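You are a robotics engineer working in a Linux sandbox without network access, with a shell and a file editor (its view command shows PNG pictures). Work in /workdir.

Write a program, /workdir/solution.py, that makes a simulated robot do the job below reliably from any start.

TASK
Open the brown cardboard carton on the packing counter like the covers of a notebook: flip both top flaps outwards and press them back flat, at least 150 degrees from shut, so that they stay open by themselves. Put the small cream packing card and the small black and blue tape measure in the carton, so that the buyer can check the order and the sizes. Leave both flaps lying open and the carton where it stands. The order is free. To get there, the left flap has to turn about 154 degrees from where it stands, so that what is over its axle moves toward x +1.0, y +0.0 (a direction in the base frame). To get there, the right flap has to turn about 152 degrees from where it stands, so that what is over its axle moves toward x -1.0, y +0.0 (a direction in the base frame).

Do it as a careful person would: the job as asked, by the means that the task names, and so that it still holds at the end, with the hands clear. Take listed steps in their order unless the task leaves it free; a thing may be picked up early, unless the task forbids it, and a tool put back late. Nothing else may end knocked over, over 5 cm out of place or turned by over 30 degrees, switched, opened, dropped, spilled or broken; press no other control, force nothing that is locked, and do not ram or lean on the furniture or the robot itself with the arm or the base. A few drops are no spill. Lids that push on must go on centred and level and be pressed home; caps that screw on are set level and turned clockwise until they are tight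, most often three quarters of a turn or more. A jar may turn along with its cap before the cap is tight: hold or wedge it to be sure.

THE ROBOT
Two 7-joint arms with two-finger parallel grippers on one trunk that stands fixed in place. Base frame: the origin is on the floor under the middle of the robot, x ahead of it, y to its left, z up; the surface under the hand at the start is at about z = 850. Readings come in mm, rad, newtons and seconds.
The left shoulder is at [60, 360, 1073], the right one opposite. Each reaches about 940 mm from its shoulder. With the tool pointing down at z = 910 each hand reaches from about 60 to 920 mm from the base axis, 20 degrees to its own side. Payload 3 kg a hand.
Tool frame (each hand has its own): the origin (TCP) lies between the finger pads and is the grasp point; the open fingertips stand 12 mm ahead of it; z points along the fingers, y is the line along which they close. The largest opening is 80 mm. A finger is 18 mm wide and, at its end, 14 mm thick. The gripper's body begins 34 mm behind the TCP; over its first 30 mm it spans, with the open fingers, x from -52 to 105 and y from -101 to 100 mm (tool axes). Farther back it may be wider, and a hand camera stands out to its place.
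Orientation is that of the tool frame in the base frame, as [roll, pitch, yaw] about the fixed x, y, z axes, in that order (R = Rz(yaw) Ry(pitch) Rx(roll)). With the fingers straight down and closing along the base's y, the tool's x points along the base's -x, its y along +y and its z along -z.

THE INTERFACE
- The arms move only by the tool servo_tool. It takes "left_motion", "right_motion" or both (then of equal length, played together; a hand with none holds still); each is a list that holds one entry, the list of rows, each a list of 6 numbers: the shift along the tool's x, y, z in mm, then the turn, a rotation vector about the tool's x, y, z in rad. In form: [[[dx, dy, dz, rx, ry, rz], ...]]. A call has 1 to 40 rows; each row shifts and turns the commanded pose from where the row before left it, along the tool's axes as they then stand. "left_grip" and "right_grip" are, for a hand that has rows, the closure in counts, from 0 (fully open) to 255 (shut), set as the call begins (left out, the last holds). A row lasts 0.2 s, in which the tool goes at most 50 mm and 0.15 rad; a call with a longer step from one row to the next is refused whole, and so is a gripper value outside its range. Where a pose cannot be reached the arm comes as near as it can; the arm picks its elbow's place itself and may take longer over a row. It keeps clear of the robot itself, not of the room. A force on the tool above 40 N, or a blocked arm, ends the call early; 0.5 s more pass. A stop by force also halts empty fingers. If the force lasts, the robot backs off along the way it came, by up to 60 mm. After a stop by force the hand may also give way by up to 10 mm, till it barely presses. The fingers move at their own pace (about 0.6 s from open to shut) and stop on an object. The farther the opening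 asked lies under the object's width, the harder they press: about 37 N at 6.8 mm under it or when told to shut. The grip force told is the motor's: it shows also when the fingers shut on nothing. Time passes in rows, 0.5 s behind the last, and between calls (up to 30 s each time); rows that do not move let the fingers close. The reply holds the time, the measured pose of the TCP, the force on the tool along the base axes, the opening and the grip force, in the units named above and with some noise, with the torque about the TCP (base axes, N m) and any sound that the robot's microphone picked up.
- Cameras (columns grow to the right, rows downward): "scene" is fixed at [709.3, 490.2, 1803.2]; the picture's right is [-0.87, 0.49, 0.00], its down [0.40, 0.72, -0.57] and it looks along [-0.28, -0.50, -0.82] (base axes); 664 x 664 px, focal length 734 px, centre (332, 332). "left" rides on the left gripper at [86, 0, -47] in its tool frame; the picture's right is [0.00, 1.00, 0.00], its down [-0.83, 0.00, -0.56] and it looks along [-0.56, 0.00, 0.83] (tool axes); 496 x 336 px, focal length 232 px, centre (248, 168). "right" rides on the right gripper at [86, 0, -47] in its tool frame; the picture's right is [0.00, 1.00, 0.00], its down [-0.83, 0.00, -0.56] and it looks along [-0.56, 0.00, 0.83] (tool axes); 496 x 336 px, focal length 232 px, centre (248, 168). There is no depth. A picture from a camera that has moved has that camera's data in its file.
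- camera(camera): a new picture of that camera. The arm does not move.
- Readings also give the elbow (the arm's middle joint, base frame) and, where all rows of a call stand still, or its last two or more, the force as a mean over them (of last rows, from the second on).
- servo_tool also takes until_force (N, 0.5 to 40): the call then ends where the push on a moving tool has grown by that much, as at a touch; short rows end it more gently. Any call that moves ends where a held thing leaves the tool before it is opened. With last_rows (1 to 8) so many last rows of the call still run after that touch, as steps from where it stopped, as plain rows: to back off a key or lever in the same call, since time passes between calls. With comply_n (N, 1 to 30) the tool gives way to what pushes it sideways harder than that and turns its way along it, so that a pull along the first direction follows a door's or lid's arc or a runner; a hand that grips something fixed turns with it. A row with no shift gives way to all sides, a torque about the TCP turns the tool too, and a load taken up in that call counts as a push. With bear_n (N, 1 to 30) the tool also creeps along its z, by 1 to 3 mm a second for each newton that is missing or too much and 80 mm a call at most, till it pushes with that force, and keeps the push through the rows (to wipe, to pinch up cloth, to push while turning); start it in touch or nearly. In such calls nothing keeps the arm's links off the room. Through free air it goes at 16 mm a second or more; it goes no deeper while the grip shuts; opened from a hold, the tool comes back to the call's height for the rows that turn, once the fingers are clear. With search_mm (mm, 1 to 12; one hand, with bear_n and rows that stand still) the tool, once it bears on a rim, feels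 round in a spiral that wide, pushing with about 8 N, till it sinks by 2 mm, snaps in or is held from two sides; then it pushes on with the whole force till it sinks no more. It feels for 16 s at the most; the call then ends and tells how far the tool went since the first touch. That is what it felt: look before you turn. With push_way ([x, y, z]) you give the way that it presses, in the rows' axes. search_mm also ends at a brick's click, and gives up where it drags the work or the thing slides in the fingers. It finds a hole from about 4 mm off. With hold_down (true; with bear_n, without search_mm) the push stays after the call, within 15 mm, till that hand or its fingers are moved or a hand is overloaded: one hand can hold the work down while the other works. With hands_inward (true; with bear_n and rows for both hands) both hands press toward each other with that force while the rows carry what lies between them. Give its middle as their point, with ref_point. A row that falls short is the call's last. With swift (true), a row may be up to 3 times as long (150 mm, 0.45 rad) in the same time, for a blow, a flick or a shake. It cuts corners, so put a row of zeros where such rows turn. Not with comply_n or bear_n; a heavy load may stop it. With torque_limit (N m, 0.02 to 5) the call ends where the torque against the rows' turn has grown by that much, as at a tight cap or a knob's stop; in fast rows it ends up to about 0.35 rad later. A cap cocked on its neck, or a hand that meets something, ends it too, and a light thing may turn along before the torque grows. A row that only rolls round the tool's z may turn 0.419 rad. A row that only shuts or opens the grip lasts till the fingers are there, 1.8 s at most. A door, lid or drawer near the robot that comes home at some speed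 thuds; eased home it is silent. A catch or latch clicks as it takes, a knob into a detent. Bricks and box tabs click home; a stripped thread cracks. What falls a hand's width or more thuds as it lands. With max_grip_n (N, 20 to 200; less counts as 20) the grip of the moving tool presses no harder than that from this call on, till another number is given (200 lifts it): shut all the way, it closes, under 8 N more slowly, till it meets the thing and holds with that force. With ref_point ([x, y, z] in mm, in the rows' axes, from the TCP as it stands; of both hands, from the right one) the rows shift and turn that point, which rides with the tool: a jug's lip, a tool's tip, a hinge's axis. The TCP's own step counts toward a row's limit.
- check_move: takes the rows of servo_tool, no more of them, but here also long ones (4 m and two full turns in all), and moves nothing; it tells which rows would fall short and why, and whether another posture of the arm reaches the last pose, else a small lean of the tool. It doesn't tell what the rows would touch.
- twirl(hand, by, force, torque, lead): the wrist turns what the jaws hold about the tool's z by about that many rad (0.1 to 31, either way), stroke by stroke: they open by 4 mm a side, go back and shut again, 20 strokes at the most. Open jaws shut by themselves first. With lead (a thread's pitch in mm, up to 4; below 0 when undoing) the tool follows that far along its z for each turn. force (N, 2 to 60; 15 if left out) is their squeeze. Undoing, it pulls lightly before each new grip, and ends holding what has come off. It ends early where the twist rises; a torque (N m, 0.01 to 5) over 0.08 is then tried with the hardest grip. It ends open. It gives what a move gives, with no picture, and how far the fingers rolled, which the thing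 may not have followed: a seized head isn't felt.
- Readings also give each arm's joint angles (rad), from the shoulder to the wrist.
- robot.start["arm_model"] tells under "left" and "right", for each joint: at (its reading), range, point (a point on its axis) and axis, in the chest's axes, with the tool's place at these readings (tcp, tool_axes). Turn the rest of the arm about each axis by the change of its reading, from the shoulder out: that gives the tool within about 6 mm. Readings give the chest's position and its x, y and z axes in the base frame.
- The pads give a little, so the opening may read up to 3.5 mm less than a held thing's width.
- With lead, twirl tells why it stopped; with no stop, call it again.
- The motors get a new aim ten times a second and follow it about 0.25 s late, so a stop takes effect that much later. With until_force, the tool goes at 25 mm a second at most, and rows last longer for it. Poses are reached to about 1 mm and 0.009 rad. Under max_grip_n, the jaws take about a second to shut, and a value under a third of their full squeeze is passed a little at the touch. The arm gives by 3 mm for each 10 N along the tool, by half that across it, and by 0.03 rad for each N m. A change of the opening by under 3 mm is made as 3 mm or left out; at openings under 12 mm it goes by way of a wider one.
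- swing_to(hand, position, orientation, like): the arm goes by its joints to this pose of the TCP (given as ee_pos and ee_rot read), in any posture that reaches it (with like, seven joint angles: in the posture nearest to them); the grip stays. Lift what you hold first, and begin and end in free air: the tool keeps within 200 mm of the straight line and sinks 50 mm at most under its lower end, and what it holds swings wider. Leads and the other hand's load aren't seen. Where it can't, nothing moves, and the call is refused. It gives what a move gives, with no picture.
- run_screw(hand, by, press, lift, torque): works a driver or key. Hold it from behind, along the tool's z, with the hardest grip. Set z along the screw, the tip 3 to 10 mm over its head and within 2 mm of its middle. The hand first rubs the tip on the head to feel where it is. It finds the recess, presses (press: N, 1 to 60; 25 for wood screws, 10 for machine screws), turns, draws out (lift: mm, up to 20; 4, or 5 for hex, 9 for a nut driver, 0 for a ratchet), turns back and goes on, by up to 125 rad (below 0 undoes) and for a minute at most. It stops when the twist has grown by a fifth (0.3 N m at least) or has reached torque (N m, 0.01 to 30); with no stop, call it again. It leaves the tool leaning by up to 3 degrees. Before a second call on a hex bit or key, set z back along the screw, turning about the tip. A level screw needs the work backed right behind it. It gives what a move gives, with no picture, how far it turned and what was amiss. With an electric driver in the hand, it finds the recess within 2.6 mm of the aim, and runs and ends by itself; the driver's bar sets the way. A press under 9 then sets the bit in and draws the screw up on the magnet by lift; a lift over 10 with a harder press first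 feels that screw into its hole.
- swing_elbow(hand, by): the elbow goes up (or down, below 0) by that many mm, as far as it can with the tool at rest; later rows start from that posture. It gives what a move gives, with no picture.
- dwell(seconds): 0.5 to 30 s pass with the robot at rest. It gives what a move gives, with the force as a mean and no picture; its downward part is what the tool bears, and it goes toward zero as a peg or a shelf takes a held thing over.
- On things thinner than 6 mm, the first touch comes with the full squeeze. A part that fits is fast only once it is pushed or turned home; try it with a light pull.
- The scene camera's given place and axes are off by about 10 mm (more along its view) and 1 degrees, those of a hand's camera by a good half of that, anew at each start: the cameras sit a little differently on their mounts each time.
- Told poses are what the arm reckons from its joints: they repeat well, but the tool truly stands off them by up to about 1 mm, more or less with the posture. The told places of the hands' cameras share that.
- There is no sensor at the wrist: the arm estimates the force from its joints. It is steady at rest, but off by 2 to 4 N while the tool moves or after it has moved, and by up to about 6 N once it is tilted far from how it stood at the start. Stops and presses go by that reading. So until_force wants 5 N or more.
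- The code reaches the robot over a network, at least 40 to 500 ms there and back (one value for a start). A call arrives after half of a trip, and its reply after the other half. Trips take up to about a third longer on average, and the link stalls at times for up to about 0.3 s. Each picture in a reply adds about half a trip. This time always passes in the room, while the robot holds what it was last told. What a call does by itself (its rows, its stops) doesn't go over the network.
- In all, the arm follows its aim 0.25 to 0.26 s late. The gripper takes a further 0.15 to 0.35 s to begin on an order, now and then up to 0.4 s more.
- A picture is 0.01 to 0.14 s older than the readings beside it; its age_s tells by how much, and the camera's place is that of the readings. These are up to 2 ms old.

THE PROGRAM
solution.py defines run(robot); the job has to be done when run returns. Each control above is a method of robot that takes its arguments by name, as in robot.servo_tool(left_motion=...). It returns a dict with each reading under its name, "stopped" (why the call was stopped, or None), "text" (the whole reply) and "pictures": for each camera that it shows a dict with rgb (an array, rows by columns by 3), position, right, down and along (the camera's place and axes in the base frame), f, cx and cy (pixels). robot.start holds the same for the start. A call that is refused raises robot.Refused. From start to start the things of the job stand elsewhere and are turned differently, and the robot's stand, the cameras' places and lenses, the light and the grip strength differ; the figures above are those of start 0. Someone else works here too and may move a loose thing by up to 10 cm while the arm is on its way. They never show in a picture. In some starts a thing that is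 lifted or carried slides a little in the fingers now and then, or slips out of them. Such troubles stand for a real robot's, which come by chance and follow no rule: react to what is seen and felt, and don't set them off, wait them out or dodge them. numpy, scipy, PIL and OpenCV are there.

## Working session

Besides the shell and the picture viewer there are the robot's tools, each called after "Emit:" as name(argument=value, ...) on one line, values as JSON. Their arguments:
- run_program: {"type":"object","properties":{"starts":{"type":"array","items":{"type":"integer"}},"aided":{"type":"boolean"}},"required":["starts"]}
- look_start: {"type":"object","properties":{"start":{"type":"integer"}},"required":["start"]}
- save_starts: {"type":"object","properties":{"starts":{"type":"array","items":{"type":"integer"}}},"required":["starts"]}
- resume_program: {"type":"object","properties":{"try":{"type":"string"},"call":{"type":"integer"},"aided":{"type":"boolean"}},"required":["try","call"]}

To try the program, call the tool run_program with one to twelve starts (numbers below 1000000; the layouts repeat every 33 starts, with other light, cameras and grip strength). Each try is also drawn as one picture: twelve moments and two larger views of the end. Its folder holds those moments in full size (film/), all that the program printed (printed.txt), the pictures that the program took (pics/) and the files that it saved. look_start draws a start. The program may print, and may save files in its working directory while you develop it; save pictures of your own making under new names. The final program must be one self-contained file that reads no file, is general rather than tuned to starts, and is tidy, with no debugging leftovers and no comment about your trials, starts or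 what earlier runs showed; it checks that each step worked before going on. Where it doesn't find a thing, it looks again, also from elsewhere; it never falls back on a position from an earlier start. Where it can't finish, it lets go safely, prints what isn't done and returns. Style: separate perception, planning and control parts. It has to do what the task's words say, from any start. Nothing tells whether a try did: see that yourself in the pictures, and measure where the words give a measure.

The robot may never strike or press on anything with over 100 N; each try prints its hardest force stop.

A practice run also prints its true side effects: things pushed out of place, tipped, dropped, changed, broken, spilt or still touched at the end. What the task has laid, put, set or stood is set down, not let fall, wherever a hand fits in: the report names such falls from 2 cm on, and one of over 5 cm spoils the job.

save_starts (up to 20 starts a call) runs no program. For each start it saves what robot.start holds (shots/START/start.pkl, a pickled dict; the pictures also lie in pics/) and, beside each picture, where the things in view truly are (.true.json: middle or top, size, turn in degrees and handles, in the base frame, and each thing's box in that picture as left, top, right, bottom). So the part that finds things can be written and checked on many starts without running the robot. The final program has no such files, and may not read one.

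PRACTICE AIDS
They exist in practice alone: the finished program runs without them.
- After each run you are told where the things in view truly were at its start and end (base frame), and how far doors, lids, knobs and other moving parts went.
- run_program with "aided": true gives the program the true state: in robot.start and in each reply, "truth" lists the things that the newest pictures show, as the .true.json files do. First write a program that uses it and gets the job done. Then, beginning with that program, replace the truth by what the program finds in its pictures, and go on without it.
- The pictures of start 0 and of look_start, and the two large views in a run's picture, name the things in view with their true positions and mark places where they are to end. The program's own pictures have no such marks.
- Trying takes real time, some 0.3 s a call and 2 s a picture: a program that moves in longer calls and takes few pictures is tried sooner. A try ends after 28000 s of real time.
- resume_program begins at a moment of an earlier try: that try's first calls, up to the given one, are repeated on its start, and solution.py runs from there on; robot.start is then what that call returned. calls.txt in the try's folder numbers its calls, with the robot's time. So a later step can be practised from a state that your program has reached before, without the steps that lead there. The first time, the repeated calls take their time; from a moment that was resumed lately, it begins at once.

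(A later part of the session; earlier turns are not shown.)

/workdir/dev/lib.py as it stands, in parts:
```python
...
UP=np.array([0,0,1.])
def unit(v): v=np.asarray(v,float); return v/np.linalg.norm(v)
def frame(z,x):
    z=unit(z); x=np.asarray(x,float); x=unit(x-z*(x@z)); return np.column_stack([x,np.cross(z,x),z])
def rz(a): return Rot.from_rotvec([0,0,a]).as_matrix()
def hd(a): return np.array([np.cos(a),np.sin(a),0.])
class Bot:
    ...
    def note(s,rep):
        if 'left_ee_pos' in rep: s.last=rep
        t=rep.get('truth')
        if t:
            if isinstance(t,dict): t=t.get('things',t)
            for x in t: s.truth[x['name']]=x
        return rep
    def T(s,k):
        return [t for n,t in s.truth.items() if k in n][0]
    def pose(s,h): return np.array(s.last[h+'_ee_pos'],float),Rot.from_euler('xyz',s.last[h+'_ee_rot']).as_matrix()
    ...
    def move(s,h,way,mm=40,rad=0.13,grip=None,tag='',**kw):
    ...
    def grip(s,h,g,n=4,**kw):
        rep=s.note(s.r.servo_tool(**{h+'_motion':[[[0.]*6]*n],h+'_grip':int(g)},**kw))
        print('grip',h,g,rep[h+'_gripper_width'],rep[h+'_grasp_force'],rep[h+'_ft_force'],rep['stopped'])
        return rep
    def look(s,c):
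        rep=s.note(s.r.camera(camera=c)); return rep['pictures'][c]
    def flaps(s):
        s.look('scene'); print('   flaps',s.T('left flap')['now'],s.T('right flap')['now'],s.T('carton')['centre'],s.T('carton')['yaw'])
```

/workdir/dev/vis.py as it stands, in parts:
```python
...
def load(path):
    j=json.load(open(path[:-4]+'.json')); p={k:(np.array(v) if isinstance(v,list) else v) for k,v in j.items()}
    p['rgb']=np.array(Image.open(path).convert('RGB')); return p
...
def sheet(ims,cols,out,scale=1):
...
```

View /workdir/dev/a.png

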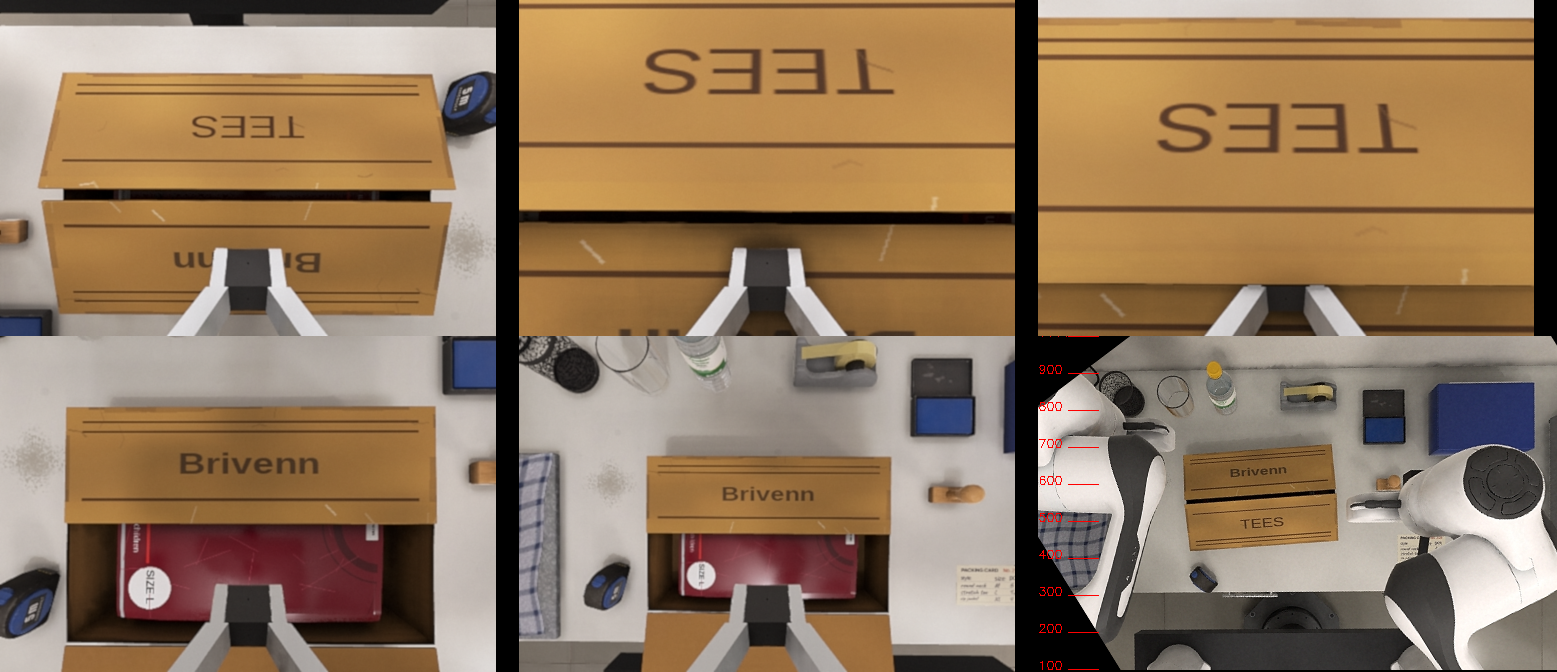

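```bash
cd /workdir/dev; cat > kin.py <<'E'
import numpy as np, pickle
from lib import *
class Kin:
    def __init__(s,start,h):
        m=start['arm_model'][h]; o=np.array(start['chest position']); C=np.array(start['chest axes']).T
        s.at=np.array(m['at']); s.ax=np.array([unit(C@a) for a in m['axis']]); s.pt=np.array([o+C@p for p in m['point']])
        s.lo,s.hi=np.array(m['range']).T; s.tcp=o+C@m['tcp']; s.R0=Rot.from_matrix(C@np.array(m['tool_axes']).T).as_matrix()
        s.K=np.array([[[0,-a[2],a[1]],[a[2],0,-a[0]],[-a[1],a[0],0]] for a in s.ax]); s.K2=s.K@s.K
    def fk(s,q):
        d=q-s.at; E=np.eye(3)+np.sin(d)[:,None,None]*s.K+(1-np.cos(d))[:,None,None]*s.K2
        R=np.eye(3); t=np.zeros(3); ax=np.empty((7,3)); pt=np.empty((7,3))
        for i in range(7):
            ax[i]=R@s.ax[i]; pt[i]=R@s.pt[i]+t
            R=R@E[i]; t=pt[i]-R@s.pt[i]
        return R@s.tcp+t,R@s.R0,ax,pt
    def ik(s,p,R,q,rest=None,n=60,m=0.05):
        q=q.copy()
        for i in range(n):
            P,Q,ax,pt=s.fk(q); e=np.r_[(p-P)/300,Rot.from_matrix(R@Q.T).as_rotvec()]
            J=np.r_[np.cross(ax,P-pt).T/300,ax.T]
            Ji=J.T@np.linalg.inv(J@J.T+1e-3*np.eye(6)); dq=Ji@e
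            if rest is not None and i<n-10:
                u=(q-(s.lo+s.hi)/2)/((s.hi-s.lo)/2)
                g=-0.5*u**7+0.05*(rest-q); dq+=g-Ji@J@g
            elif np.abs(e).max()<1e-3: break
            q=np.clip(q+dq*min(1,0.4/np.abs(dq).max()),s.lo+m,s.hi-m)
        return q,np.abs(e).max()<4e-3
def segdist(a,b,c,d):
    t=np.linspace(0,1,12)[:,None]; A=a+(b-a)*t; B=c+(d-c)*t
    return np.linalg.norm(A[:,None]-B[None],axis=2).min()
E
cat > k1.py <<'E'
from kin import *
np.set_printoptions(precision=2)
st=pickle.load(open('../shots/0/start.pkl','rb'))
rng=np.random.default_rng(0)
for h,ys in [('right',[-470,-270,-150]),('left',[-320,-200])]:
  k=Kin(st,h)
  for xe in [250,350,500]:
    for y in ys:
      out=[]
      for az in [-60,-40,0,40,60]:
        for t in [0,25]:
          z=hd(np.radians(az))*np.cos(np.radians(t))-UP*np.sin(np.radians(t))
          best=None
          for side in ([1,-1] if az==0 else [np.sign(az)]):
            x=side*hd(np.radians(az+90)); R=frame(z,x); p=np.array([xe-18,y,850.])
            for tr in range(6):
              q,ok=k.ik(p,R,k.at+rng.normal(0,.8,7)*(tr>0),k.at,n=50)
              if not ok: continue
              P,Q,ax,pt=k.fk(q)
              c=min(segdist(a,b,np.array([60,s*360,740.]),np.array([60,s*360,1100.])) for s in(1,-1) for a,b in [(pt[5],pt[6]),(pt[6],P-z*60),((pt[3]+pt[5])/2,pt[5])])
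              m=min((q-k.lo).min(),(k.hi-q).min())
              sc=min(m,(c-140)/100)
              if pt[3][2]>1000 and (best is None or sc>best[0]): best=(sc,m,c,q)
          out.append(f'{az}/{t}:'+('--' if best is None else f'{best[1]:.1f},{best[2]:.0f}'))
      print(h,xe,y,'  '.join(out),flush=True)
E
time python3 k1.py
```

```text
right 250 -470 -60/0:--  -60/25:--  -40/0:--  -40/25:--  0/0:--  0/25:--  40/0:0.2,195  40/25:--  60/0:0.3,216  60/25:0.1,197
right 250 -270 -60/0:0.3,201  -60/25:0.1,190  -40/0:0.1,164  -40/25:--  0/0:--  0/25:--  40/0:--  40/25:--  60/0:--  60/25:--
right 250 -150 -60/0:0.6,298  -60/25:0.4,266  -40/0:0.5,279  -40/25:0.3,237  0/0:0.2,218  0/25:0.2,219  40/0:--  40/25:--  60/0:--  60/25:--
right 350 -470 -60/0:0.1,202  -60/25:--  -40/0:--  -40/25:--  0/0:--  0/25:0.1,124  40/0:0.2,215  40/25:0.1,199  60/0:0.3,255  60/25:0.2,219
right 350 -270 -60/0:0.4,268  -60/25:0.2,223  -40/0:0.2,234  -40/25:0.1,188  0/0:--  0/25:--  40/0:--  40/25:--  60/0:0.1,206  60/25:--
right 350 -150 -60/0:0.7,328  -60/25:0.5,286  -40/0:0.5,292  -40/25:0.4,252  0/0:0.2,213  0/25:0.3,215  40/0:--  40/25:--  60/0:0.1,190  60/25:--
right 500 -470 -60/0:0.4,271  -60/25:0.4,253  -40/0:0.3,240  -40/25:0.3,235  0/0:0.2,237  0/25:0.1,230  40/0:0.5,287  40/25:0.4,264  60/0:0.7,328  60/25:0.6,297
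right 500 -270 -60/0:0.7,320  -60/25:0.5,290  -40/0:0.5,281  -40/25:0.4,259  0/0:0.2,238  0/25:0.1,225  40/0:0.3,241  40/25:0.3,233  60/0:0.4,273  60/25:0.4,267
right 500 -150 -60/0:0.9,370  -60/25:0.8,338  -40/0:0.7,328  -40/25:0.6,303  0/0:0.4,262  0/25:0.4,282  40/0:0.3,230  40/25:0.1,251  60/0:0.4,271  60/25:0.4,263
left 250 -320 -60/0:--  -60/25:0.1,160  -40/0:--  -40/25:0.8,143  0/0:0.2,74  0/25:0.4,85  40/0:--  40/25:--  60/0:--  60/25:--
left 250 -200 -60/0:0.2,255  -60/25:--  -40/0:0.5,235  -40/25:0.6,235  0/0:0.4,176  0/25:0.5,180  40/0:0.2,90  40/25:0.4,110  60/0:--  60/25:0.5,86
left 350 -320 -60/0:--  -60/25:--  -40/0:--  -40/25:0.7,225  0/0:0.2,130  0/25:0.4,154  40/0:--  40/25:--  60/0:--  60/25:--
left 350 -200 -60/0:0.3,320  -60/25:--  -40/0:0.0,298  -40/25:0.4,298  0/0:0.9,210  0/25:1.1,238  40/0:0.2,108  40/25:0.8,153  60/0:--  60/25:0.6,155
left 500 -320 -60/0:0.2,298  -60/25:0.1,305  -40/0:--  -40/25:0.1,324  0/0:0.6,238  0/25:0.7,279  40/0:--  40/25:--  60/0:--  60/25:--
left 500 -200 -60/0:0.1,390  -60/25:--  -40/0:0.2,387  -40/25:--  0/0:0.9,295  0/25:1.0,341  40/0:0.4,234  40/25:0.7,276  60/0:--  60/25:--
real	0m17.474s
user	0m16.084s
sys	0m0.175s
```

```bash
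cd /workdir; cat > dev/e2.py <<'E'
def open_flap(b,h,name,zin,back):
    c=np.array(b.T('carton')['centre'])
    f=b.T(name); H=np.array(f['pivot']); u=unit((H-c)*[1,1,0])
    def at(du,z,t):
        t=np.radians(t); R=frame(u*np.sin(t)-UP*np.cos(t),u); return (H+u*du+UP*z-R[:,2]*12,R)
    b.move(h,[at(back,130,30),at(back,40,30)],tag='above')
    b.move(h,[at(back,zin,30)],mm=8,tag='down'); b.look(h)
    b.move(h,[at(-112,zin,30)],mm=6,tag='under'); b.flaps()
    way=[]
    a0=np.degrees(np.arcsin(zin/112))
    for a in np.linspace(a0,165,18)[1:]:
        r=np.interp(a-a0,[0,20,40,90,160],[112,106,98,90,85]); t=np.interp(a,[0,90,160],[30,30,20])
        way.append(at(-r*np.cos(np.radians(a)),r*np.sin(np.radians(a)),t))
    b.move(h,way,mm=16,tag='arc')
    b.move(h,[at(80,17,20)],mm=3,tag='press')
    b.move(h,[at(80,150,20)],mm=30,tag='up')
    b.flaps()
def run(robot):
    b=Bot(robot)
    c=np.array(b.T('carton')['centre'])
    b.move('left',[([400,520,1260],None)])
    h='right'
    b.grip(h,255)
    open_flap(b,h,'right flap',12,-135)
    b.move(h,[(c*[1,1,0]+[0,0,1120],frame(-UP,hd(a))) for a in np.radians([180,240,300,360])])
    open_flap(b,h,'left flap',-11,-140)
    b.move(h,[(c*[1,1,0]+[0,0,1120],frame(-UP,hd(a))) for a in np.radians([360,300,240,180])])
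    k=np.array(b.T('packing card')['centre']); xe=k[0]-110
    D=frame(-UP,hd(np.pi))
    b.move(h,[(k+[15,0,250],D),(k+[15,0,100],D)]); b.look(h)
    b.move(h,[(k+[15,0,25],D)])
    b.move(h,[(k+[15,0,0],D)],mm=2,until_force=6,tag='touch'); b.look(h)
    p,R=b.pose(h)
    b.move(h,[(p+[-102,70,0],D)],mm=8,bear_n=6,tag='slide'); b.look(h); print(b.T('packing card'))
    p,R=b.pose(h)
    b.move(h,[(p+[0,0,20],D)],mm=5); b.move(h,[(p+[0,0,120],D)]); b.look(h);b.look('scene'); print(b.T('packing card'))
    k=np.array(b.T('packing card')['centre'])
    az=np.radians(-50); G=frame(hd(az),hd(az-np.pi/2)); g=np.array([xe-18,k[1]+10,850.5])
    b.grip(h,160)
    b.move(h,[(g+[-30,60,180],G)],tag='turn')
    b.move(h,[(g-hd(az)*60,G)],tag='pre'); b.look('scene');b.look(h)
    b.move(h,[(g,G)],mm=8,tag='in',until_force=8); b.look('scene');b.look(h)
    b.grip(h,255,n=6);b.look(h)
    b.move(h,[(g+[0,0,30],G)],mm=8); b.move(h,[(g+[0,0,200],G)]); b.look('scene');b.look(h);print(b.T('packing card'))
E
cat dev/lib.py dev/e2.py > solution.py
```

```text
(no output)
```

Emit:
run_program(starts=[0], aided=true)

```text
start 0: the program ran to its end; ended at 83 s after 47 calls; force stops 0; side effects: none; picture: runs/004_start0/film.png
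truly, at the start (base frame, mm): left flap middle [582.0, 100.0, 952.0], turned to 10.8 degrees (shut 0.0, open 170.0); right flap middle [458.0, 100.0, 954.0], turned to 12.9 degrees (shut 0.0, open 170.0); packing card middle [410.0, -320.0, 850.0], turned -90.0 degrees; unsealed red-marked Brivenn t-shirt carton middle [520.0, 100.0, 895.0], turned -180.0 degrees; tape measure middle [413.0, 384.0, 883.0], turned -16.0 degrees; rubber stamp middle [580.0, -230.0, 889.0], turned -90.0 degrees; lid middle [800.0, 200.0, 1060.0], turned -90.0 degrees; bagged t-shirt middle [518.0, 98.0, 917.0]; ink pad middle [760.0, -220.0, 858.0], turned -90.0 degrees
truly, at the end (base frame, mm): left flap middle [709.0, 99.0, 952.0], turned to 168.6 degrees (shut 0.0, open 170.0); right flap middle [358.0, 99.0, 951.0], turned to 170.0 degrees (shut 0.0, open 170.0); packing card middle [334.0, -261.0, 850.0], turned -91.0 degrees; unsealed red-marked Brivenn t-shirt carton middle [534.0, 99.0, 895.0], turned 180.0 degrees; tape measure middle [413.0, 384.0, 883.0], turned -16.0 degrees; rubber stamp middle [580.0, -230.0, 889.0], turned -90.0 degrees; calculator middle [420.0, -520.0, 860.0], turned -98.0 degrees; handkerchief middle [479.0, 682.0, 863.0], its own corners [[654.0, 498.0, 865.0], [658.0, 834.0, 862.0], [323.0, 852.0, 864.0], [319.0, 515.0, 863.0]], 100% lying open; tabletop ironing board middle [480.0, 680.0, 856.0], turned 90.0 degrees
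truly, parts that move: left flap turns from 0 (shut) to 170 (open) degrees: 10.8 at the start, -0 to 168.6 on the way, 168.6 at the end; right flap turns from 0 (shut) to 170 (open) degrees: 12.9 at the start, 12.9 to 170 on the way, 170 at the end; cash box key turns from 0 (shut) to 90 (open) degrees: 0 at the start, 0 to 0 on the way, 0 at the end; cash box lid turns from 0 (shut) to 105 (open) degrees: -0 at the start, -0 to -0 on the way, -0 at the end
 950.7] err [ 0.2 -0.6  0.7] F [0.4, -0.1, -0.3] w 0.0 q [0.154, -0.353, -0.049, 2.793, -0.03, 0.703, 0.126] stop None []
 right t 54.2 p [ 425.4 -319.7  875.3] err [0.4 0.3 0.3] F [-0.5, -0.3, -1.2] w 0.0 q [0.157, -0.12, -0.051, 2.829, -0.016, 0.433, 0.126] stop None []
touch right t 56.6 p [ 425.3 -319.9  863. ] err [ 0.3  0.1 13. ] F [0.3, 0.0, -1.2] w 0.0 q [0.157, -0.077, -0.051, 2.829, -0.012, 0.389, 0.124] stop stopped in row 8 (right hand): the force on the tool changed by as much as was asked; the commanded pose now lies on the row's line, as far along as the tool got []
slide right t 60.8 p [ 323.8 -249.4  862.7] err [ 0.5  0.5 -0.3] F [0.2, 0.4, 6.1] w 0.0 q [-0.166, -0.372, 0.777, 3.053, 0.653, 0.435, -0.035] stop None []
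{'name': 'packing card', 'centre': [335.0, -261.0, 850.0], 'size': [127.0, 76.0, 1.0], 'yaw': -90.0, 'tilt': 0, 'foot_top_z': [850.0, 851.0]}
 right t 62.6 p [ 322.5 -250.2  880.3] err [-1.3 -0.8 -2.4] F [-0.4, 0.5, -2.8] w 0.0 q [-0.304, -0.555, 0.965, 3.03, 0.826, 0.621, -0.138] stop None []
 right t 63.9 p [ 324.2 -249.8  982.6] err [ 0.4 -0.4 -0.1] F [0.0, -0.2, -1.6] w 0.0 q [-0.248, -0.932, 0.726, 2.944, 0.649, 1.084, -0.106] stop None []
{'name': 'packing card', 'centre': [334.0, -261.0, 850.0], 'size': [127.0, 76.0, 1.0], 'yaw': -91.0, 'tilt': 0, 'foot_top_z': [850.0, 851.0]}
grip right 160 30.0 0.0 [-0.1, 0.0, -1.3] None
turn right t 69.8 p [ 252.  -190.9 1031.1] err [0.  0.1 0.6] F [-0.7, 0.8, -3.2] w 30.0 q [0.119, -1.415, 1.649, 2.852, -0.016, 1.288, 0.178] stop None []
pre right t 71.5 p [ 243.5 -204.9  850.2] err [ 0.1  0.1 -0.3] F [-0.7, 0.3, -2.9] w 30.0 q [-0.129, -1.36, 2.194, 2.702, 0.293, 1.183, 0.489] stop None []
in right t 75.5 p [ 281.8 -250.   850.2] err [-0.2  1.  -0.3] F [-1.7, 1.5, -3.3] w 30.0 q [-0.201, -1.375, 2.262, 2.812, 0.342, 1.002, 0.476] stop stopped in row 8 (right hand): the force on the tool changed by as much as was asked; the commanded pose now lies on the row's line, as far along as the tool got []
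grip right 255 0.0 28.2 [-1.4, 1.5, -3.3] None
 right t 80.6 p [ 282.3 -250.5  880.3] err [ 0.3  0.5 -0.2] F [-0.8, 0.9, -2.8] w 0.0 q [-0.141, -1.353, 2.176, 2.866, 0.3, 1.018, 0.436] stop None []
 right t 82.3 p [ 281.5 -250.2 1050.3] err [-0.5  0.8 -0.2] F [-0.9, 2.6, -4.9] w 0.0 q [0.162, -1.484, 1.609, 3.032, -0.007, 1.148, 0.094] stop None []
{'name': 'packing card', 'centre': [334.0, -261.0, 850.0], 'size': [127.0, 76.0, 1.0], 'yaw': -91.0, 'tilt': 0, 'foot_top_z': [850.0, 851.0]}
```

```bash
cd /workdir; cut -c1-190 runs/004_start0/printed.txt | head -24; cat runs/004_start0/calls.txt | cut -c1-80 | sed -n '18,34p'; cd dev;  python3 -c "
from vis import *
fs=sorted(glob.glob('../runs/004_start0/pics/*right.png'))
print([f[-13:] for f in fs])
sheet(fs[2:11],3,'a.png')
fs=sorted(glob.glob('../runs/004_start0/pics/*scene.png'))
sheet(fs[-3:],3,'b.png',.75)
"
```

```text
 left t 1.7 p [ 399.7  520.4 1260. ] err [-0.3  0.4  0. ] F [0.0, -0.6, 0.2] w 79.9 q [-0.119, -0.576, -0.229, 2.128, -0.12, 1.578, -0.312] stop None []
grip right 255 0.0 28.1 [-1.2, 0.2, -0.1] None
above right t 6.9 p [541.8  99.9 991.2] err [-0.2 -0.1 -0.2] F [-1.0, -2.1, -1.2] w 0.0 q [0.497, 0.754, 0.26, 1.161, 0.159, 1.646, 0.703] stop None []
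down right t 8.4 p [542.4  99.6 963.8] err [ 0.4 -0.4  0.4] F [0.1, -2.5, -0.9] w 0.0 q [0.496, 0.777, 0.257, 1.192, 0.161, 1.597, 0.686] stop None []
under right t 10.2 p [518.5 100.4 963.2] err [-0.5  0.4 -0.2] F [-0.1, -0.8, 0.5] w 0.0 q [0.497, 0.693, 0.267, 1.34, 0.175, 1.518, 0.691] stop None []
   flaps 1.6 15.5 [519.0, 100.0, 895.0] -180.0
arc right t 15.7 p [323.9 101.6 973.9] err [ 1.   1.6 -0.4] F [-1.2, -1.1, -1.0] w 0.0 q [0.597, 0.188, 0.38, 2.087, 0.251, 1.093, 0.846] stop None []
press right t 16.8 p [324.7  99.7 969.9] err [-0.4 -0.3  0.6] F [0.1, -0.8, -1.4] w 0.0 q [0.599, 0.192, 0.379, 2.093, 0.241, 1.084, 0.841] stop None []
up right t 18.5 p [ 325.3   99.7 1101.9] err [ 0.2 -0.3 -0.4] F [-0.8, -0.8, -0.6] w 0.0 q [0.574, 0.047, 0.379, 1.916, 0.271, 1.393, 0.878] stop None []
   flaps 1.4 170.0 [519.0, 100.0, 895.0] -180.0
 right t 26.0 p [ 520.   100.6 1119.8] err [ 0.   0.6 -0.2] F [-0.8, -0.4, -0.8] w 0.0 q [0.244, 0.36, 0.651, 1.543, -0.223, 1.318, -2.225] stop None []
above right t 28.3 p [489.9 100.7 991.1] err [-1.1  0.7 -0.3] F [-0.4, 2.3, -1.6] w 0.0 q [0.354, 0.264, 0.543, 2.068, -0.906, 0.688, -1.604] stop None []
down right t 30.4 p [491.8 100.  943.1] err [0.8 0.  2.7] F [-2.8, 0.4, 4.8] w 0.0 q [0.387, 0.353, 0.496, 2.07, -1.035, 0.642, -1.491] stop None []
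under right t 32.5 p [515.8 100.9 941.3] err [-3.2  0.9  0.9] F [-5.7, 1.0, 5.4] w 0.0 q [0.375, 0.4, 0.483, 2.009, -1.028, 0.642, -1.541] stop None []
   flaps -0.0 170.0 [525.0, 100.0, 895.0] -180.0
arc right t 38.5 p [717.9  98.2 970.6] err [ 2.9 -1.8 -3.7] F [-0.6, 0.0, -0.7] w 0.0 q [0.316, 0.841, 0.497, 1.229, -0.719, 0.951, -2.157] stop None []
press right t 39.6 p [712.7 100.2 969.7] err [-0.2  0.2  0.4] F [-0.3, 0.1, -1.5] w 0.0 q [0.314, 0.833, 0.501, 1.246, -0.716, 0.946, -2.149] stop None []
up right t 41.4 p [ 713.1   99.7 1101.6] err [ 0.2 -0.3 -0.7] F [-0.6, 0.9, -2.1] w 0.0 q [0.342, 0.756, 0.543, 1.042, -0.632, 1.201, -2.265] stop None []
   flaps 168.6 170.0 [534.0, 99.0, 895.0] 180.0
 right t 48.8 p [ 520.    99.3 1120. ] err [ 0.  -0.7  0. ] F [-0.2, -0.1, -0.6] w 0.0 q [0.489, 0.302, 0.344, 1.562, -0.103, 1.288, 0.852] stop None []
 right t 52.6 p [ 425.2 -320.6  950.7] err [ 0.2 -0.6  0.7] F [0.4, -0.1, -0.3] w 0.0 q [0.154, -0.353, -0.049, 2.793, -0.03, 0.703, 0.126] stop None []
 right t 54.2 p [ 425.4 -319.7  875.3] err [0.4 0.3 0.3] F [-0.5, -0.3, -1.2] w 0.0 q [0.157, -0.12, -0.051, 2.829, -0.016, 0.433, 0.126] stop None []
touch right t 56.6 p [ 425.3 -319.9  863. ] err [ 0.3  0.1 13. ] F [0.3, 0.0, -1.2] w 0.0 q [0.157, -0.077, -0.051, 2.829, -0.012, 0.389, 0.124] stop stopped in row 8 (right hand): the force
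slide right t 60.8 p [ 323.8 -249.4  862.7] err [ 0.5  0.5 -0.3] F [0.2, 0.4, 6.1] w 0.0 q [-0.166, -0.372, 0.777, 3.053, 0.653, 0.435, -0.035] stop None []
18 38.5 s servo_tool
19 39.6 s servo_tool
20 41.4 s servo_tool
21 41.6 s camera
22 48.8 s servo_tool
23 52.6 s servo_tool
24 52.8 s camera
25 54.2 s servo_tool
26 56.6 s servo_tool
27 56.8 s camera
28 60.8 s servo_tool
29 61.0 s camera
30 62.6 s servo_tool
31 63.9 s servo_tool
32 64.1 s camera
33 64.4 s camera
34 66.5 s servo_tool
['000_right.png', '006_right.png', '018_right.png', '030_right.png', '034_right.png', '037_right.png', '040_right.png', '047_right.png', '050_right.png', '052_right.png', '057_right.png']
```

View /workdir/dev/a.png

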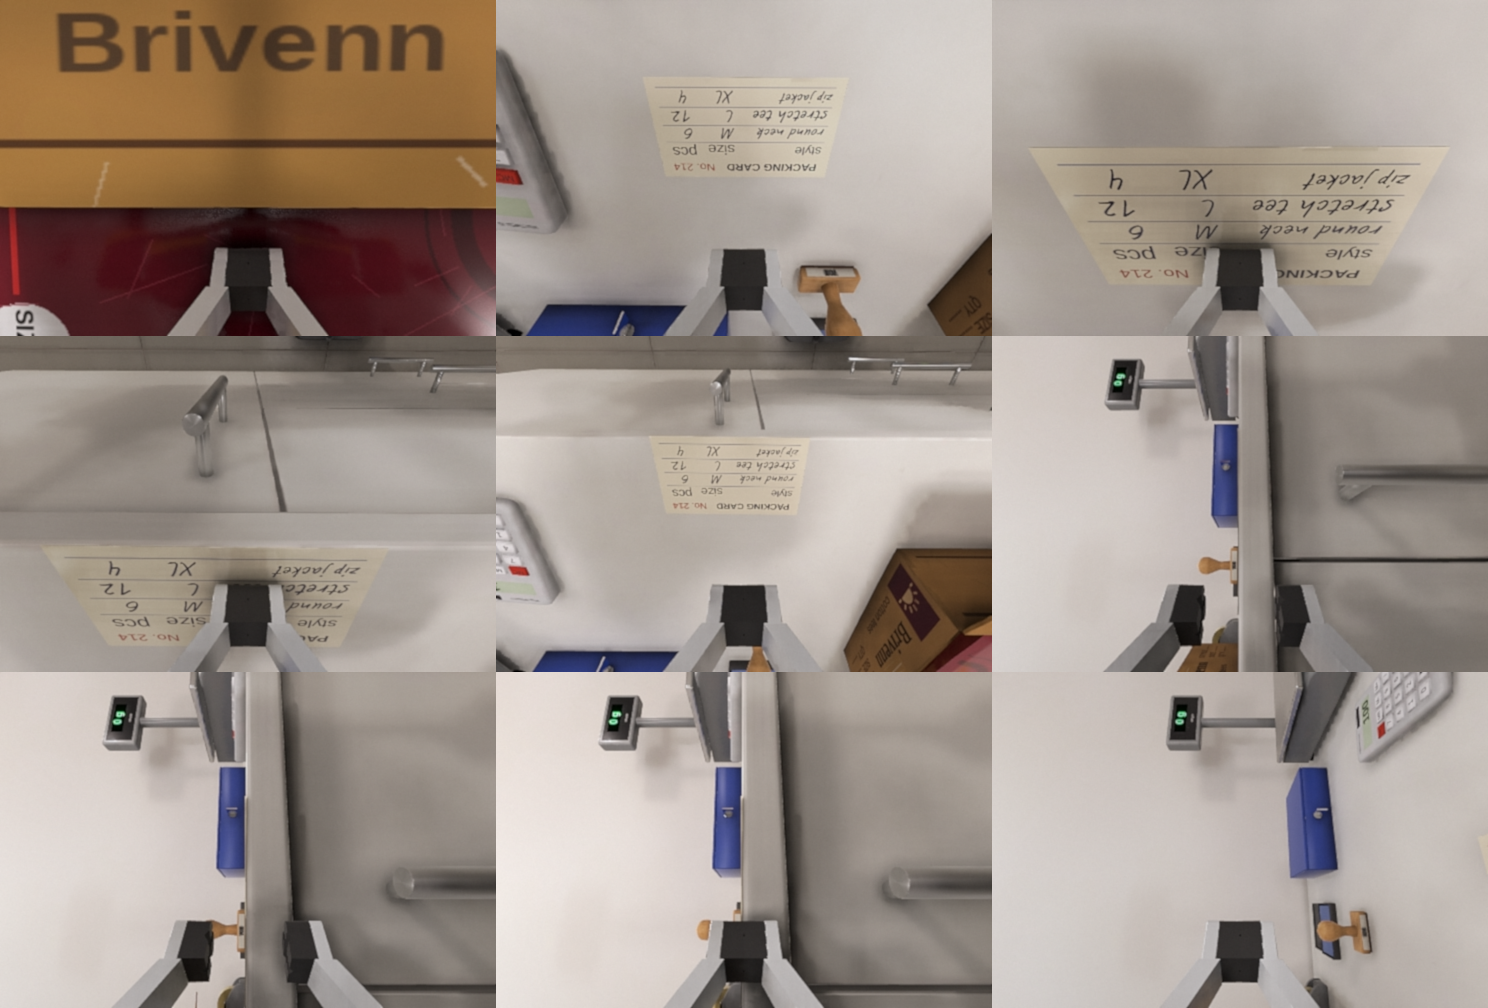

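View /workdir/dev/b.png

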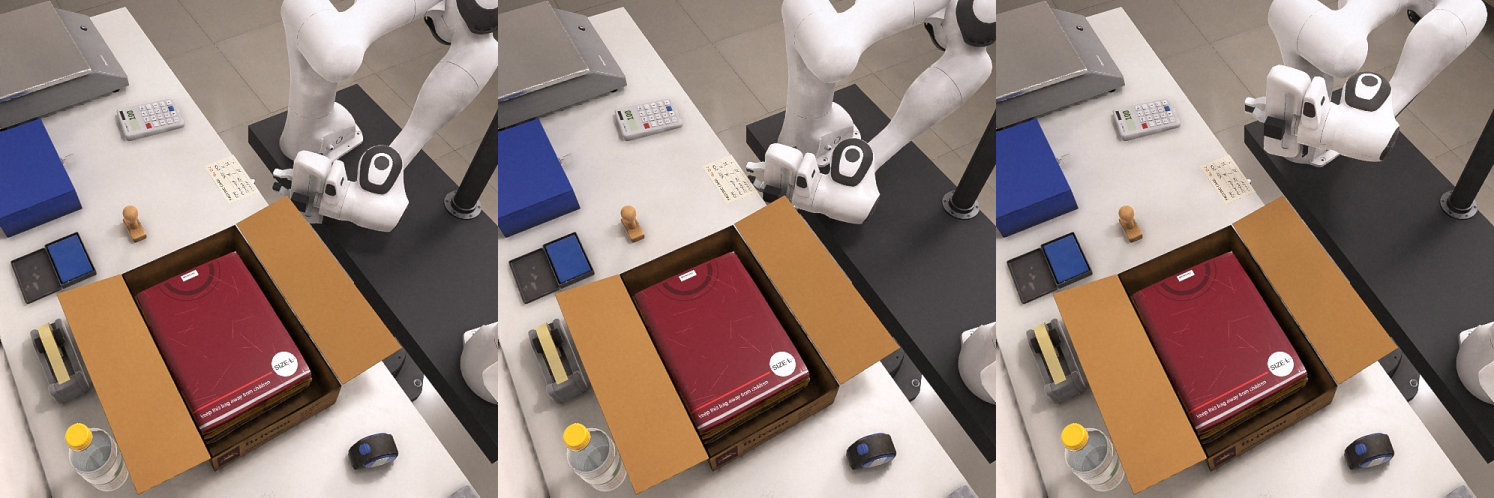

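```bash
cd /workdir; cat > dev/e3.py <<'E'
def card(b):
    b.look('right'); t=b.T('packing card'); print('      card',t['centre'],t['yaw'],t['tilt']); return np.array(t['centre']),np.radians(t['yaw'])
def drag(b,grip,shift,turn,N,mm,off=0):
    h='right'; k,yaw=card(b); yaw=(yaw+np.pi)%np.pi-np.pi
    D=frame(-UP,hd(yaw-np.pi/2))
    k=k+hd(yaw+np.pi/2)*off
    b.move(h,[(k+[0,0,60],D),(k+[0,0,17],D)],grip=grip)
    rep=b.note(b.r.servo_tool(right_motion=[[[0.]*6]*8],bear_n=N)); print('   bear',b.pose(h)[0],rep['right_ft_force'],rep['stopped'])
    p,R=b.pose(h)
    b.move(h,[(p+shift,rz(np.radians(turn))@R)],mm=mm,rad=0.08,bear_n=N,tag=f'slide {shift} {turn} N{N} g{grip}')
    p,R=b.pose(h)
    b.move(h,[(p+[0,0,10],R),(p+[0,0,100],R)])
def run(robot):
    b=Bot(robot); h='right'
    D=frame(-UP,hd(np.pi))
    b.move(h,[(np.array([420,-320,1000]),D)])
    drag(b,255,[-50,0,0],0,6,8)
    drag(b,255,[50,0,0],0,10,8)
    drag(b,0,[-50,0,0],0,8,8)
    drag(b,0,[50,0,0],45,8,8)
    drag(b,0,[-30,0,0],45,8,8)
    drag(b,0,[30,0,0],-90,8,8)
    drag(b,255,[-100,0,0],0,6,8,15)
    card(b)
E
cat dev/lib.py dev/e3.py > solution.py
```

```text
(no output)
```

Emit:
run_program(starts=[0], aided=true)

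```text
start 0: the program ran to its end; ended at 63 s after 37 calls; force stops 0; side effects: none; picture: runs/005_start0/film.png
truly, at the start (base frame, mm): left flap middle [582.0, 100.0, 952.0], turned to 10.8 degrees (shut 0.0, open 170.0); right flap middle [458.0, 100.0, 954.0], turned to 12.9 degrees (shut 0.0, open 170.0); packing card middle [410.0, -320.0, 850.0], turned -90.0 degrees; unsealed red-marked Brivenn t-shirt carton middle [520.0, 100.0, 895.0], turned -180.0 degrees; tape measure middle [413.0, 384.0, 883.0], turned -16.0 degrees; rubber stamp middle [580.0, -230.0, 889.0], turned -90.0 degrees; lid middle [800.0, 200.0, 1060.0], turned -90.0 degrees; bagged t-shirt middle [518.0, 98.0, 917.0]; ink pad middle [760.0, -220.0, 858.0], turned -90.0 degrees
truly, at the end (base frame, mm): left flap middle [582.0, 100.0, 952.0], turned to 10.8 degrees (shut 0.0, open 170.0); right flap middle [458.0, 100.0, 954.0], turned to 12.9 degrees (shut 0.0, open 170.0); packing card middle [355.0, -319.0, 850.0], turned -83.0 degrees; unsealed red-marked Brivenn t-shirt carton middle [520.0, 100.0, 895.0], turned -180.0 degrees; tape measure middle [413.0, 384.0, 883.0], turned -16.0 degrees; calculator middle [420.0, -520.0, 860.0], turned -98.0 degrees; rubber stamp middle [580.0, -230.0, 889.0], turned -90.0 degrees; cash box key middle [656.0, -459.0, 886.0], turned to 0.0 degrees (shut 0.0, open 90.0); lid middle [800.0, 200.0, 1060.0], turned -90.0 degrees; ink pad middle [760.0, -220.0, 858.0], turned -90.0 degrees; cash box lid middle [741.0, -460.0, 913.0], turned to -0.0 degrees (shut 0.0, open 105.0); cash box middle [740.0, -460.0, 880.0], turned 90.0 degrees; bagged t-shirt middle [518.0, 98.0, 917.0]
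truly, parts that move: left flap turns from 0 (shut) to 170 (open) degrees: 10.8 at the start, 10.8 to 10.8 on the way, 10.8 at the end; right flap turns from 0 (shut) to 170 (open) degrees: 12.9 at the start, 12.9 to 12.9 on the way, 12.9 at the end; cash box key turns from 0 (shut) to 90 (open) degrees: 0 at the start, 0 to 0 on the way, 0 at the end; cash box lid turns from 0 (shut) to 105 (open) degrees: -0 at the start, -0 to -0 on the way, -0 at the end
 -319.6  958.8] err [-2.5 -0.7 -3.8] F [-1.0, -0.4, -1.6] w 79.9 q [0.147, -0.616, -0.017, 2.972, -0.01, 0.778, 0.122] stop None []
      card [371.0, -319.0, 850.0] -89.0 0
 right t 27.6 p [ 370.7 -319.   867.1] err [-0.3  0.   0.1] F [-0.5, 0.1, 0.4] w 79.9 q [0.147, -0.236, -0.017, 2.991, -0.009, 0.393, 0.119] stop None []
   bear [ 371.5 -318.2  862.9] [-0.1, 2.0, 7.6] None
slide [50, 0, 0] 45 N8 g0 right t 32.6 p [ 420.5 -318.1  862.8] err [-1.   0.1 -0.1] F [-2.8, 0.0, 8.1] w 79.9 q [0.239, -0.086, -0.131, 2.843, -0.033, 0.387, -0.668] stop None []
 right t 34.1 p [ 420.5 -318.8  960.4] err [ 0.  -0.7 -2.4] F [-0.3, 1.2, -1.1] w 79.9 q [0.22, -0.393, -0.115, 2.796, -0.068, 0.74, -0.646] stop None []
      card [412.0, -322.0, 850.0] -60.0 0
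 right t 36.2 p [ 412.1 -322.4  866.8] err [ 0.1 -0.4 -0.2] F [-0.6, 0.4, 0.0] w 79.9 q [0.18, -0.122, -0.079, 2.866, -0.026, 0.407, -0.393] stop None []
   bear [ 412.  -321.6  862.8] [-2.1, -1.5, 8.4] None
slide [-30, 0, 0] 45 N8 g0 right t 41.2 p [ 382.8 -321.2  862.7] err [ 0.8  0.4 -0.1] F [0.6, 1.7, 8.3] w 79.9 q [0.258, -0.187, -0.164, 2.96, -0.091, 0.368, -1.122] stop None []
 right t 43.5 p [ 382.8 -321.2  960. ] err [ 0.   0.  -2.7] F [-0.9, -1.8, -0.8] w 79.9 q [0.243, -0.531, -0.14, 2.904, -0.105, 0.768, -1.11] stop None []
      card [389.0, -324.0, 850.0] -31.0 0
 right t 45.5 p [ 388.7 -324.2  866.3] err [-0.3 -0.2 -0.7] F [-0.8, -1.0, -0.1] w 79.9 q [0.204, -0.185, -0.112, 2.939, -0.058, 0.393, -0.878] stop None []
   bear [ 389.3 -324.1  862.6] [-3.3, -1.2, 7.9] None
slide [30, 0, 0] -90 N8 g0 right t 52.5 p [ 418.8 -324.   862.7] err [-0.5  0.1  0.1] F [-1.9, 1.1, 8.8] w 79.9 q [0.038, -0.093, 0.065, 2.85, 0.017, 0.384, 0.625] stop None []
 right t 54.0 p [ 418.1 -324.2  959.8] err [-0.7 -0.2 -2.9] F [0.1, 0.1, -1.7] w 79.9 q [0.045, -0.4, 0.059, 2.805, 0.035, 0.737, 0.614] stop None []
      card [414.0, -319.0, 850.0] -85.0 0
 right t 56.5 p [ 429.3 -317.7  867.1] err [ 0.4 -0.   0.1] F [0.3, -0.7, -0.8] w 0.0 q [0.148, -0.08, -0.035, 2.817, 0.005, 0.405, 0.026] stop None []
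   bear [ 429.5 -317.6  862.7] [-2.8, -0.4, 6.0] None
slide [-100, 0, 0] 0 N6 g255 right t 61.5 p [ 359.3 -318.   862.7] err [29.8 -0.4  0. ] F [1.5, -0.3, 6.3] w 0.0 q [0.152, -0.253, -0.016, 3.033, 0.0, 0.36, 0.056] stop None []
 right t 63.0 p [ 358.6 -317.7  960. ] err [-0.7  0.3 -2.7] F [-1.0, 0.2, -1.8] w 0.0 q [0.147, -0.627, -0.009, 2.974, -0.002, 0.792, 0.059] stop None []
      card [355.0, -319.0, 850.0] -83.0 0
```

```bash
cd /workdir; grep -E "card|bear|slide" runs/005_start0/printed.txt | cut -c1-130
```

```text
      card [410.0, -320.0, 850.0] -90.0 0
   bear [ 410.5 -319.7  862.8] [-2.7, -0.7, 7.8] None
slide [-50, 0, 0] 0 N6 g255 right t 8.7 p [ 361.7 -319.6  862.7] err [ 1.2  0.1 -0.1] F [3.0, -1.3, 7.5] w 0.0 q [0.154, -0.246, -
      card [367.0, -319.0, 850.0] -89.0 0
   bear [ 368.3 -318.7  862.7] [-3.0, -1.1, 9.9] None
slide [50, 0, 0] 0 N10 g255 right t 16.4 p [ 417.2 -318.7  862.8] err [-1.1  0.   0.1] F [-4.3, -0.3, 9.7] w 0.0 q [0.154, -0.093,
      card [411.0, -319.0, 850.0] -89.0 0
   bear [ 411.5 -318.4  862.9] [-4.1, -0.1, 8.4] None
slide [-50, 0, 0] 0 N8 g0 right t 24.2 p [ 364.1 -318.9  862.6] err [ 2.6 -0.5 -0.3] F [3.6, -2.3, 8.2] w 79.9 q [0.15, -0.241, -0
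      card [371.0, -319.0, 850.0] -89.0 0
   bear [ 371.5 -318.2  862.9] [-0.1, 2.0, 7.6] None
slide [50, 0, 0] 45 N8 g0 right t 32.6 p [ 420.5 -318.1  862.8] err [-1.   0.1 -0.1] F [-2.8, 0.0, 8.1] w 79.9 q [0.239, -0.086, -
      card [412.0, -322.0, 850.0] -60.0 0
   bear [ 412.  -321.6  862.8] [-2.1, -1.5, 8.4] None
slide [-30, 0, 0] 45 N8 g0 right t 41.2 p [ 382.8 -321.2  862.7] err [ 0.8  0.4 -0.1] F [0.6, 1.7, 8.3] w 79.9 q [0.258, -0.187, -
      card [389.0, -324.0, 850.0] -31.0 0
   bear [ 389.3 -324.1  862.6] [-3.3, -1.2, 7.9] None
slide [30, 0, 0] -90 N8 g0 right t 52.5 p [ 418.8 -324.   862.7] err [-0.5  0.1  0.1] F [-1.9, 1.1, 8.8] w 79.9 q [0.038, -0.093, 
      card [414.0, -319.0, 850.0] -85.0 0
   bear [ 429.5 -317.6  862.7] [-2.8, -0.4, 6.0] None
slide [-100, 0, 0] 0 N6 g255 right t 61.5 p [ 359.3 -318.   862.7] err [29.8 -0.4  0. ] F [1.5, -0.3, 6.3] w 0.0 q [0.152, -0.253,
      card [355.0, -319.0, 850.0] -83.0 0
```

```bash
cd /workdir; cat > dev/e4.py <<'E'
def run(robot):
    b=Bot(robot); h='right'
    b.move('left',[([400,520,1260],None)])
    D=frame(-UP,hd(np.pi))
    b.move(h,[(np.array([420,-320,1100]),D)])
    first=True
    for y,az in [(-550,35),(-550,50),(-500,35),(-500,50),(-450,35),(-450,50),(-450,60),(-400,50),(-400,65),(-300,-50),(-300,-65),(-250,-35),(-250,-50),(-200,-35),(-200,-50)]:
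      for t in (0,15):
        a=np.radians(az); Y=Rot.from_rotvec([0,np.radians(t),0]).as_matrix()
        G=Y@frame(hd(a),hd(a+np.sign(a)*np.pi/2)); g=np.array([232,y,850+t])
        rows=b.rows(h,[(g+[0,np.sign(-az)*60,150],G),(g-G[:,2]*45,G),(g,G)],mm=60,rad=.2)
        rep=robot.check_move(right_motion=[rows])
        if first: print({k:v for k,v in rep.items()}); first=False
        print(y,az,t,len(rows),rep['text'][:330].replace('\n',' | '))
E
cat dev/lib.py dev/e4.py > solution.py
```

```text
(no output)
```

Emit:
run_program(starts=[32])

```text
start 32: the program ran to its end; ended at 6 s after 32 calls; force stops 0; side effects: none; picture: runs/006_start32/film.png
truly, at the start (base frame, mm): left flap middle [532.0, 50.0, 952.0], turned to 10.8 degrees (shut 0.0, open 170.0); right flap middle [408.0, 50.0, 954.0], turned to 12.9 degrees (shut 0.0, open 170.0); packing card middle [360.0, -370.0, 850.0], turned -90.0 degrees; unsealed red-marked Brivenn t-shirt carton middle [470.0, 50.0, 895.0], turned -180.0 degrees; tape measure middle [455.0, 298.0, 883.0], turned -12.0 degrees; lid middle [750.0, 150.0, 1060.0], turned -90.0 degrees; rubber stamp middle [530.0, -280.0, 889.0], turned -90.0 degrees; bagged t-shirt middle [468.0, 48.0, 917.0]; ink pad middle [710.0, -270.0, 858.0], turned -90.0 degrees; cash box lid middle [691.0, -510.0, 913.0], turned to -0.0 degrees (shut 0.0, open 105.0); water bottle middle [750.0, 150.0, 956.0], turned -90.0 degrees; tape dispenser middle [760.0, -70.0, 886.0], turned -90.0 degrees; cash box key middle [606.0, -509.0, 886.0], turned to 0.0 degrees (shut 0.0, open 90.0); cash box middle [690.0, -510.0, 880.0], turned 90.0 degrees
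truly, at the end (base frame, mm): left flap middle [532.0, 50.0, 952.0], turned to 10.8 degrees (shut 0.0, open 170.0); right flap middle [408.0, 50.0, 954.0], turned to 12.9 degrees (shut 0.0, open 170.0); packing card middle [360.0, -370.0, 850.0], turned -90.0 degrees; unsealed red-marked Brivenn t-shirt carton middle [470.0, 50.0, 895.0], turned -180.0 degrees; tape measure middle [455.0, 298.0, 883.0], turned -12.0 degrees; rubber stamp middle [530.0, -280.0, 889.0], turned -90.0 degrees; cash box key middle [606.0, -509.0, 886.0], turned to 0.0 degrees (shut 0.0, open 90.0); calculator middle [370.0, -570.0, 860.0], turned -98.0 degrees; ink pad middle [710.0, -270.0, 858.0], turned -90.0 degrees; cash box lid middle [691.0, -510.0, 913.0], turned to -0.0 degrees (shut 0.0, open 105.0); cash box middle [690.0, -510.0, 880.0], turned 90.0 degrees; handkerchief middle [429.0, 632.0, 863.0], its own corners [[604.0, 448.0, 865.0], [608.0, 785.0, 862.0], [273.0, 802.0, 864.0], [269.0, 465.0, 863.0]], 100% lying open; bagged t-shirt middle [468.0, 48.0, 917.0]; tabletop ironing board middle [430.0, 630.0, 856.0], turned 90.0 degrees; bagged t-shirt middle [469.0, 51.0, 892.0]
truly, parts that move: left flap turns from 0 (shut) to 170 (open) degrees: 10.8 at the start, 10.8 to 10.8 on the way, 10.8 at the end; right flap turns from 0 (shut) to 170 (open) degrees: 12.9 at the start, 12.9 to 12.9 on the way, 12.9 at the end; cash box lid turns from 0 (shut) to 105 (open) degrees: -0 at the start, -0 to -0 on the way, -0 at the end; cash box key turns from 0 (shut) to 90 (open) degrees: 0 at the start, 0 to 0 on the way, 0 at the end
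s the last pose)
-450 50 0 13 right hand would fall short: row 13 (row 13: the arm would meet the robot's body; short by 10.0 mm and 0.0 rad; no clear posture reaches the last pose from here; it does with the tool turned by [-0.192, 0.175, 0.0] rad about the base axes)
-450 50 15 13 every row is in reach
-450 60 0 13 every row is in reach
-450 60 15 12 every row is in reach
-400 50 0 13 right hand would fall short: row 12, 13 (row 12: the arm would meet the robot's body; short by 46.0 mm and 0.0 rad; no clear posture reaches the last pose from here; it does with the tool turned by [-0.279, 0.244, 0.367] rad about the base axes)
-400 50 15 13 right hand would fall short: row 12, 13 (row 12: the arm would meet the robot's body; short by 38.0 mm and 0.0 rad; no clear posture reaches the last pose from here; it does with the tool turned by [0.07, 0.0, 0.244] rad about the base axes)
-400 65 0 13 right hand would fall short: row 13 (row 13: the arm would meet the robot's body; short by 34.0 mm and 0.0 rad; no clear posture reaches the last pose from here; it does with the tool turned by [-0.175, 0.087, 0.192] rad about the base axes)
-400 65 15 12 every row is in reach
-300 -50 0 13 right hand would fall short: row 12, 13 (row 12: the arm would meet the robot's body; short by 29.0 mm and 0.0 rad; no clear posture reaches the last pose from here; it does with the tool turned by [0.0, 0.0, -0.524] rad about the base axes)
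-300 -50 15 13 right hand would fall short: row 13 (row 13: the arm would meet the robot's body; short by 17.0 mm and 0.0 rad; no clear posture reaches the last pose from here; it does with the tool turned by [-0.07, 0.0, -0.244] rad about the base axes)
-300 -65 0 13 right hand would fall short: row 13 (row 13: the arm would meet the robot's body; short by 21.0 mm and 0.0 rad; no clear posture reaches the last pose from here; it does with the tool turned by [-0.175, -0.07, -0.192] rad about the base axes)
-300 -65 15 12 every row is in reach
-250 -35 0 13 right hand would fall short: row 12, 13 (row 12: the arm would meet the robot's body; short by 17.0 mm and 0.0 rad; no clear posture reaches the last pose from here; it does with the tool turned by [0.0, 0.0, -0.262] rad about the base axes)
-250 -35 15 13 every row is in reach
-250 -50 0 13 every row is in reach
-250 -50 15 13 every row is in reach
-200 -35 0 13 every row is in reach
-200 -35 15 13 every row is in reach
-200 -50 0 13 every row is in reach
-200 -50 15 13 every row is in reach
```

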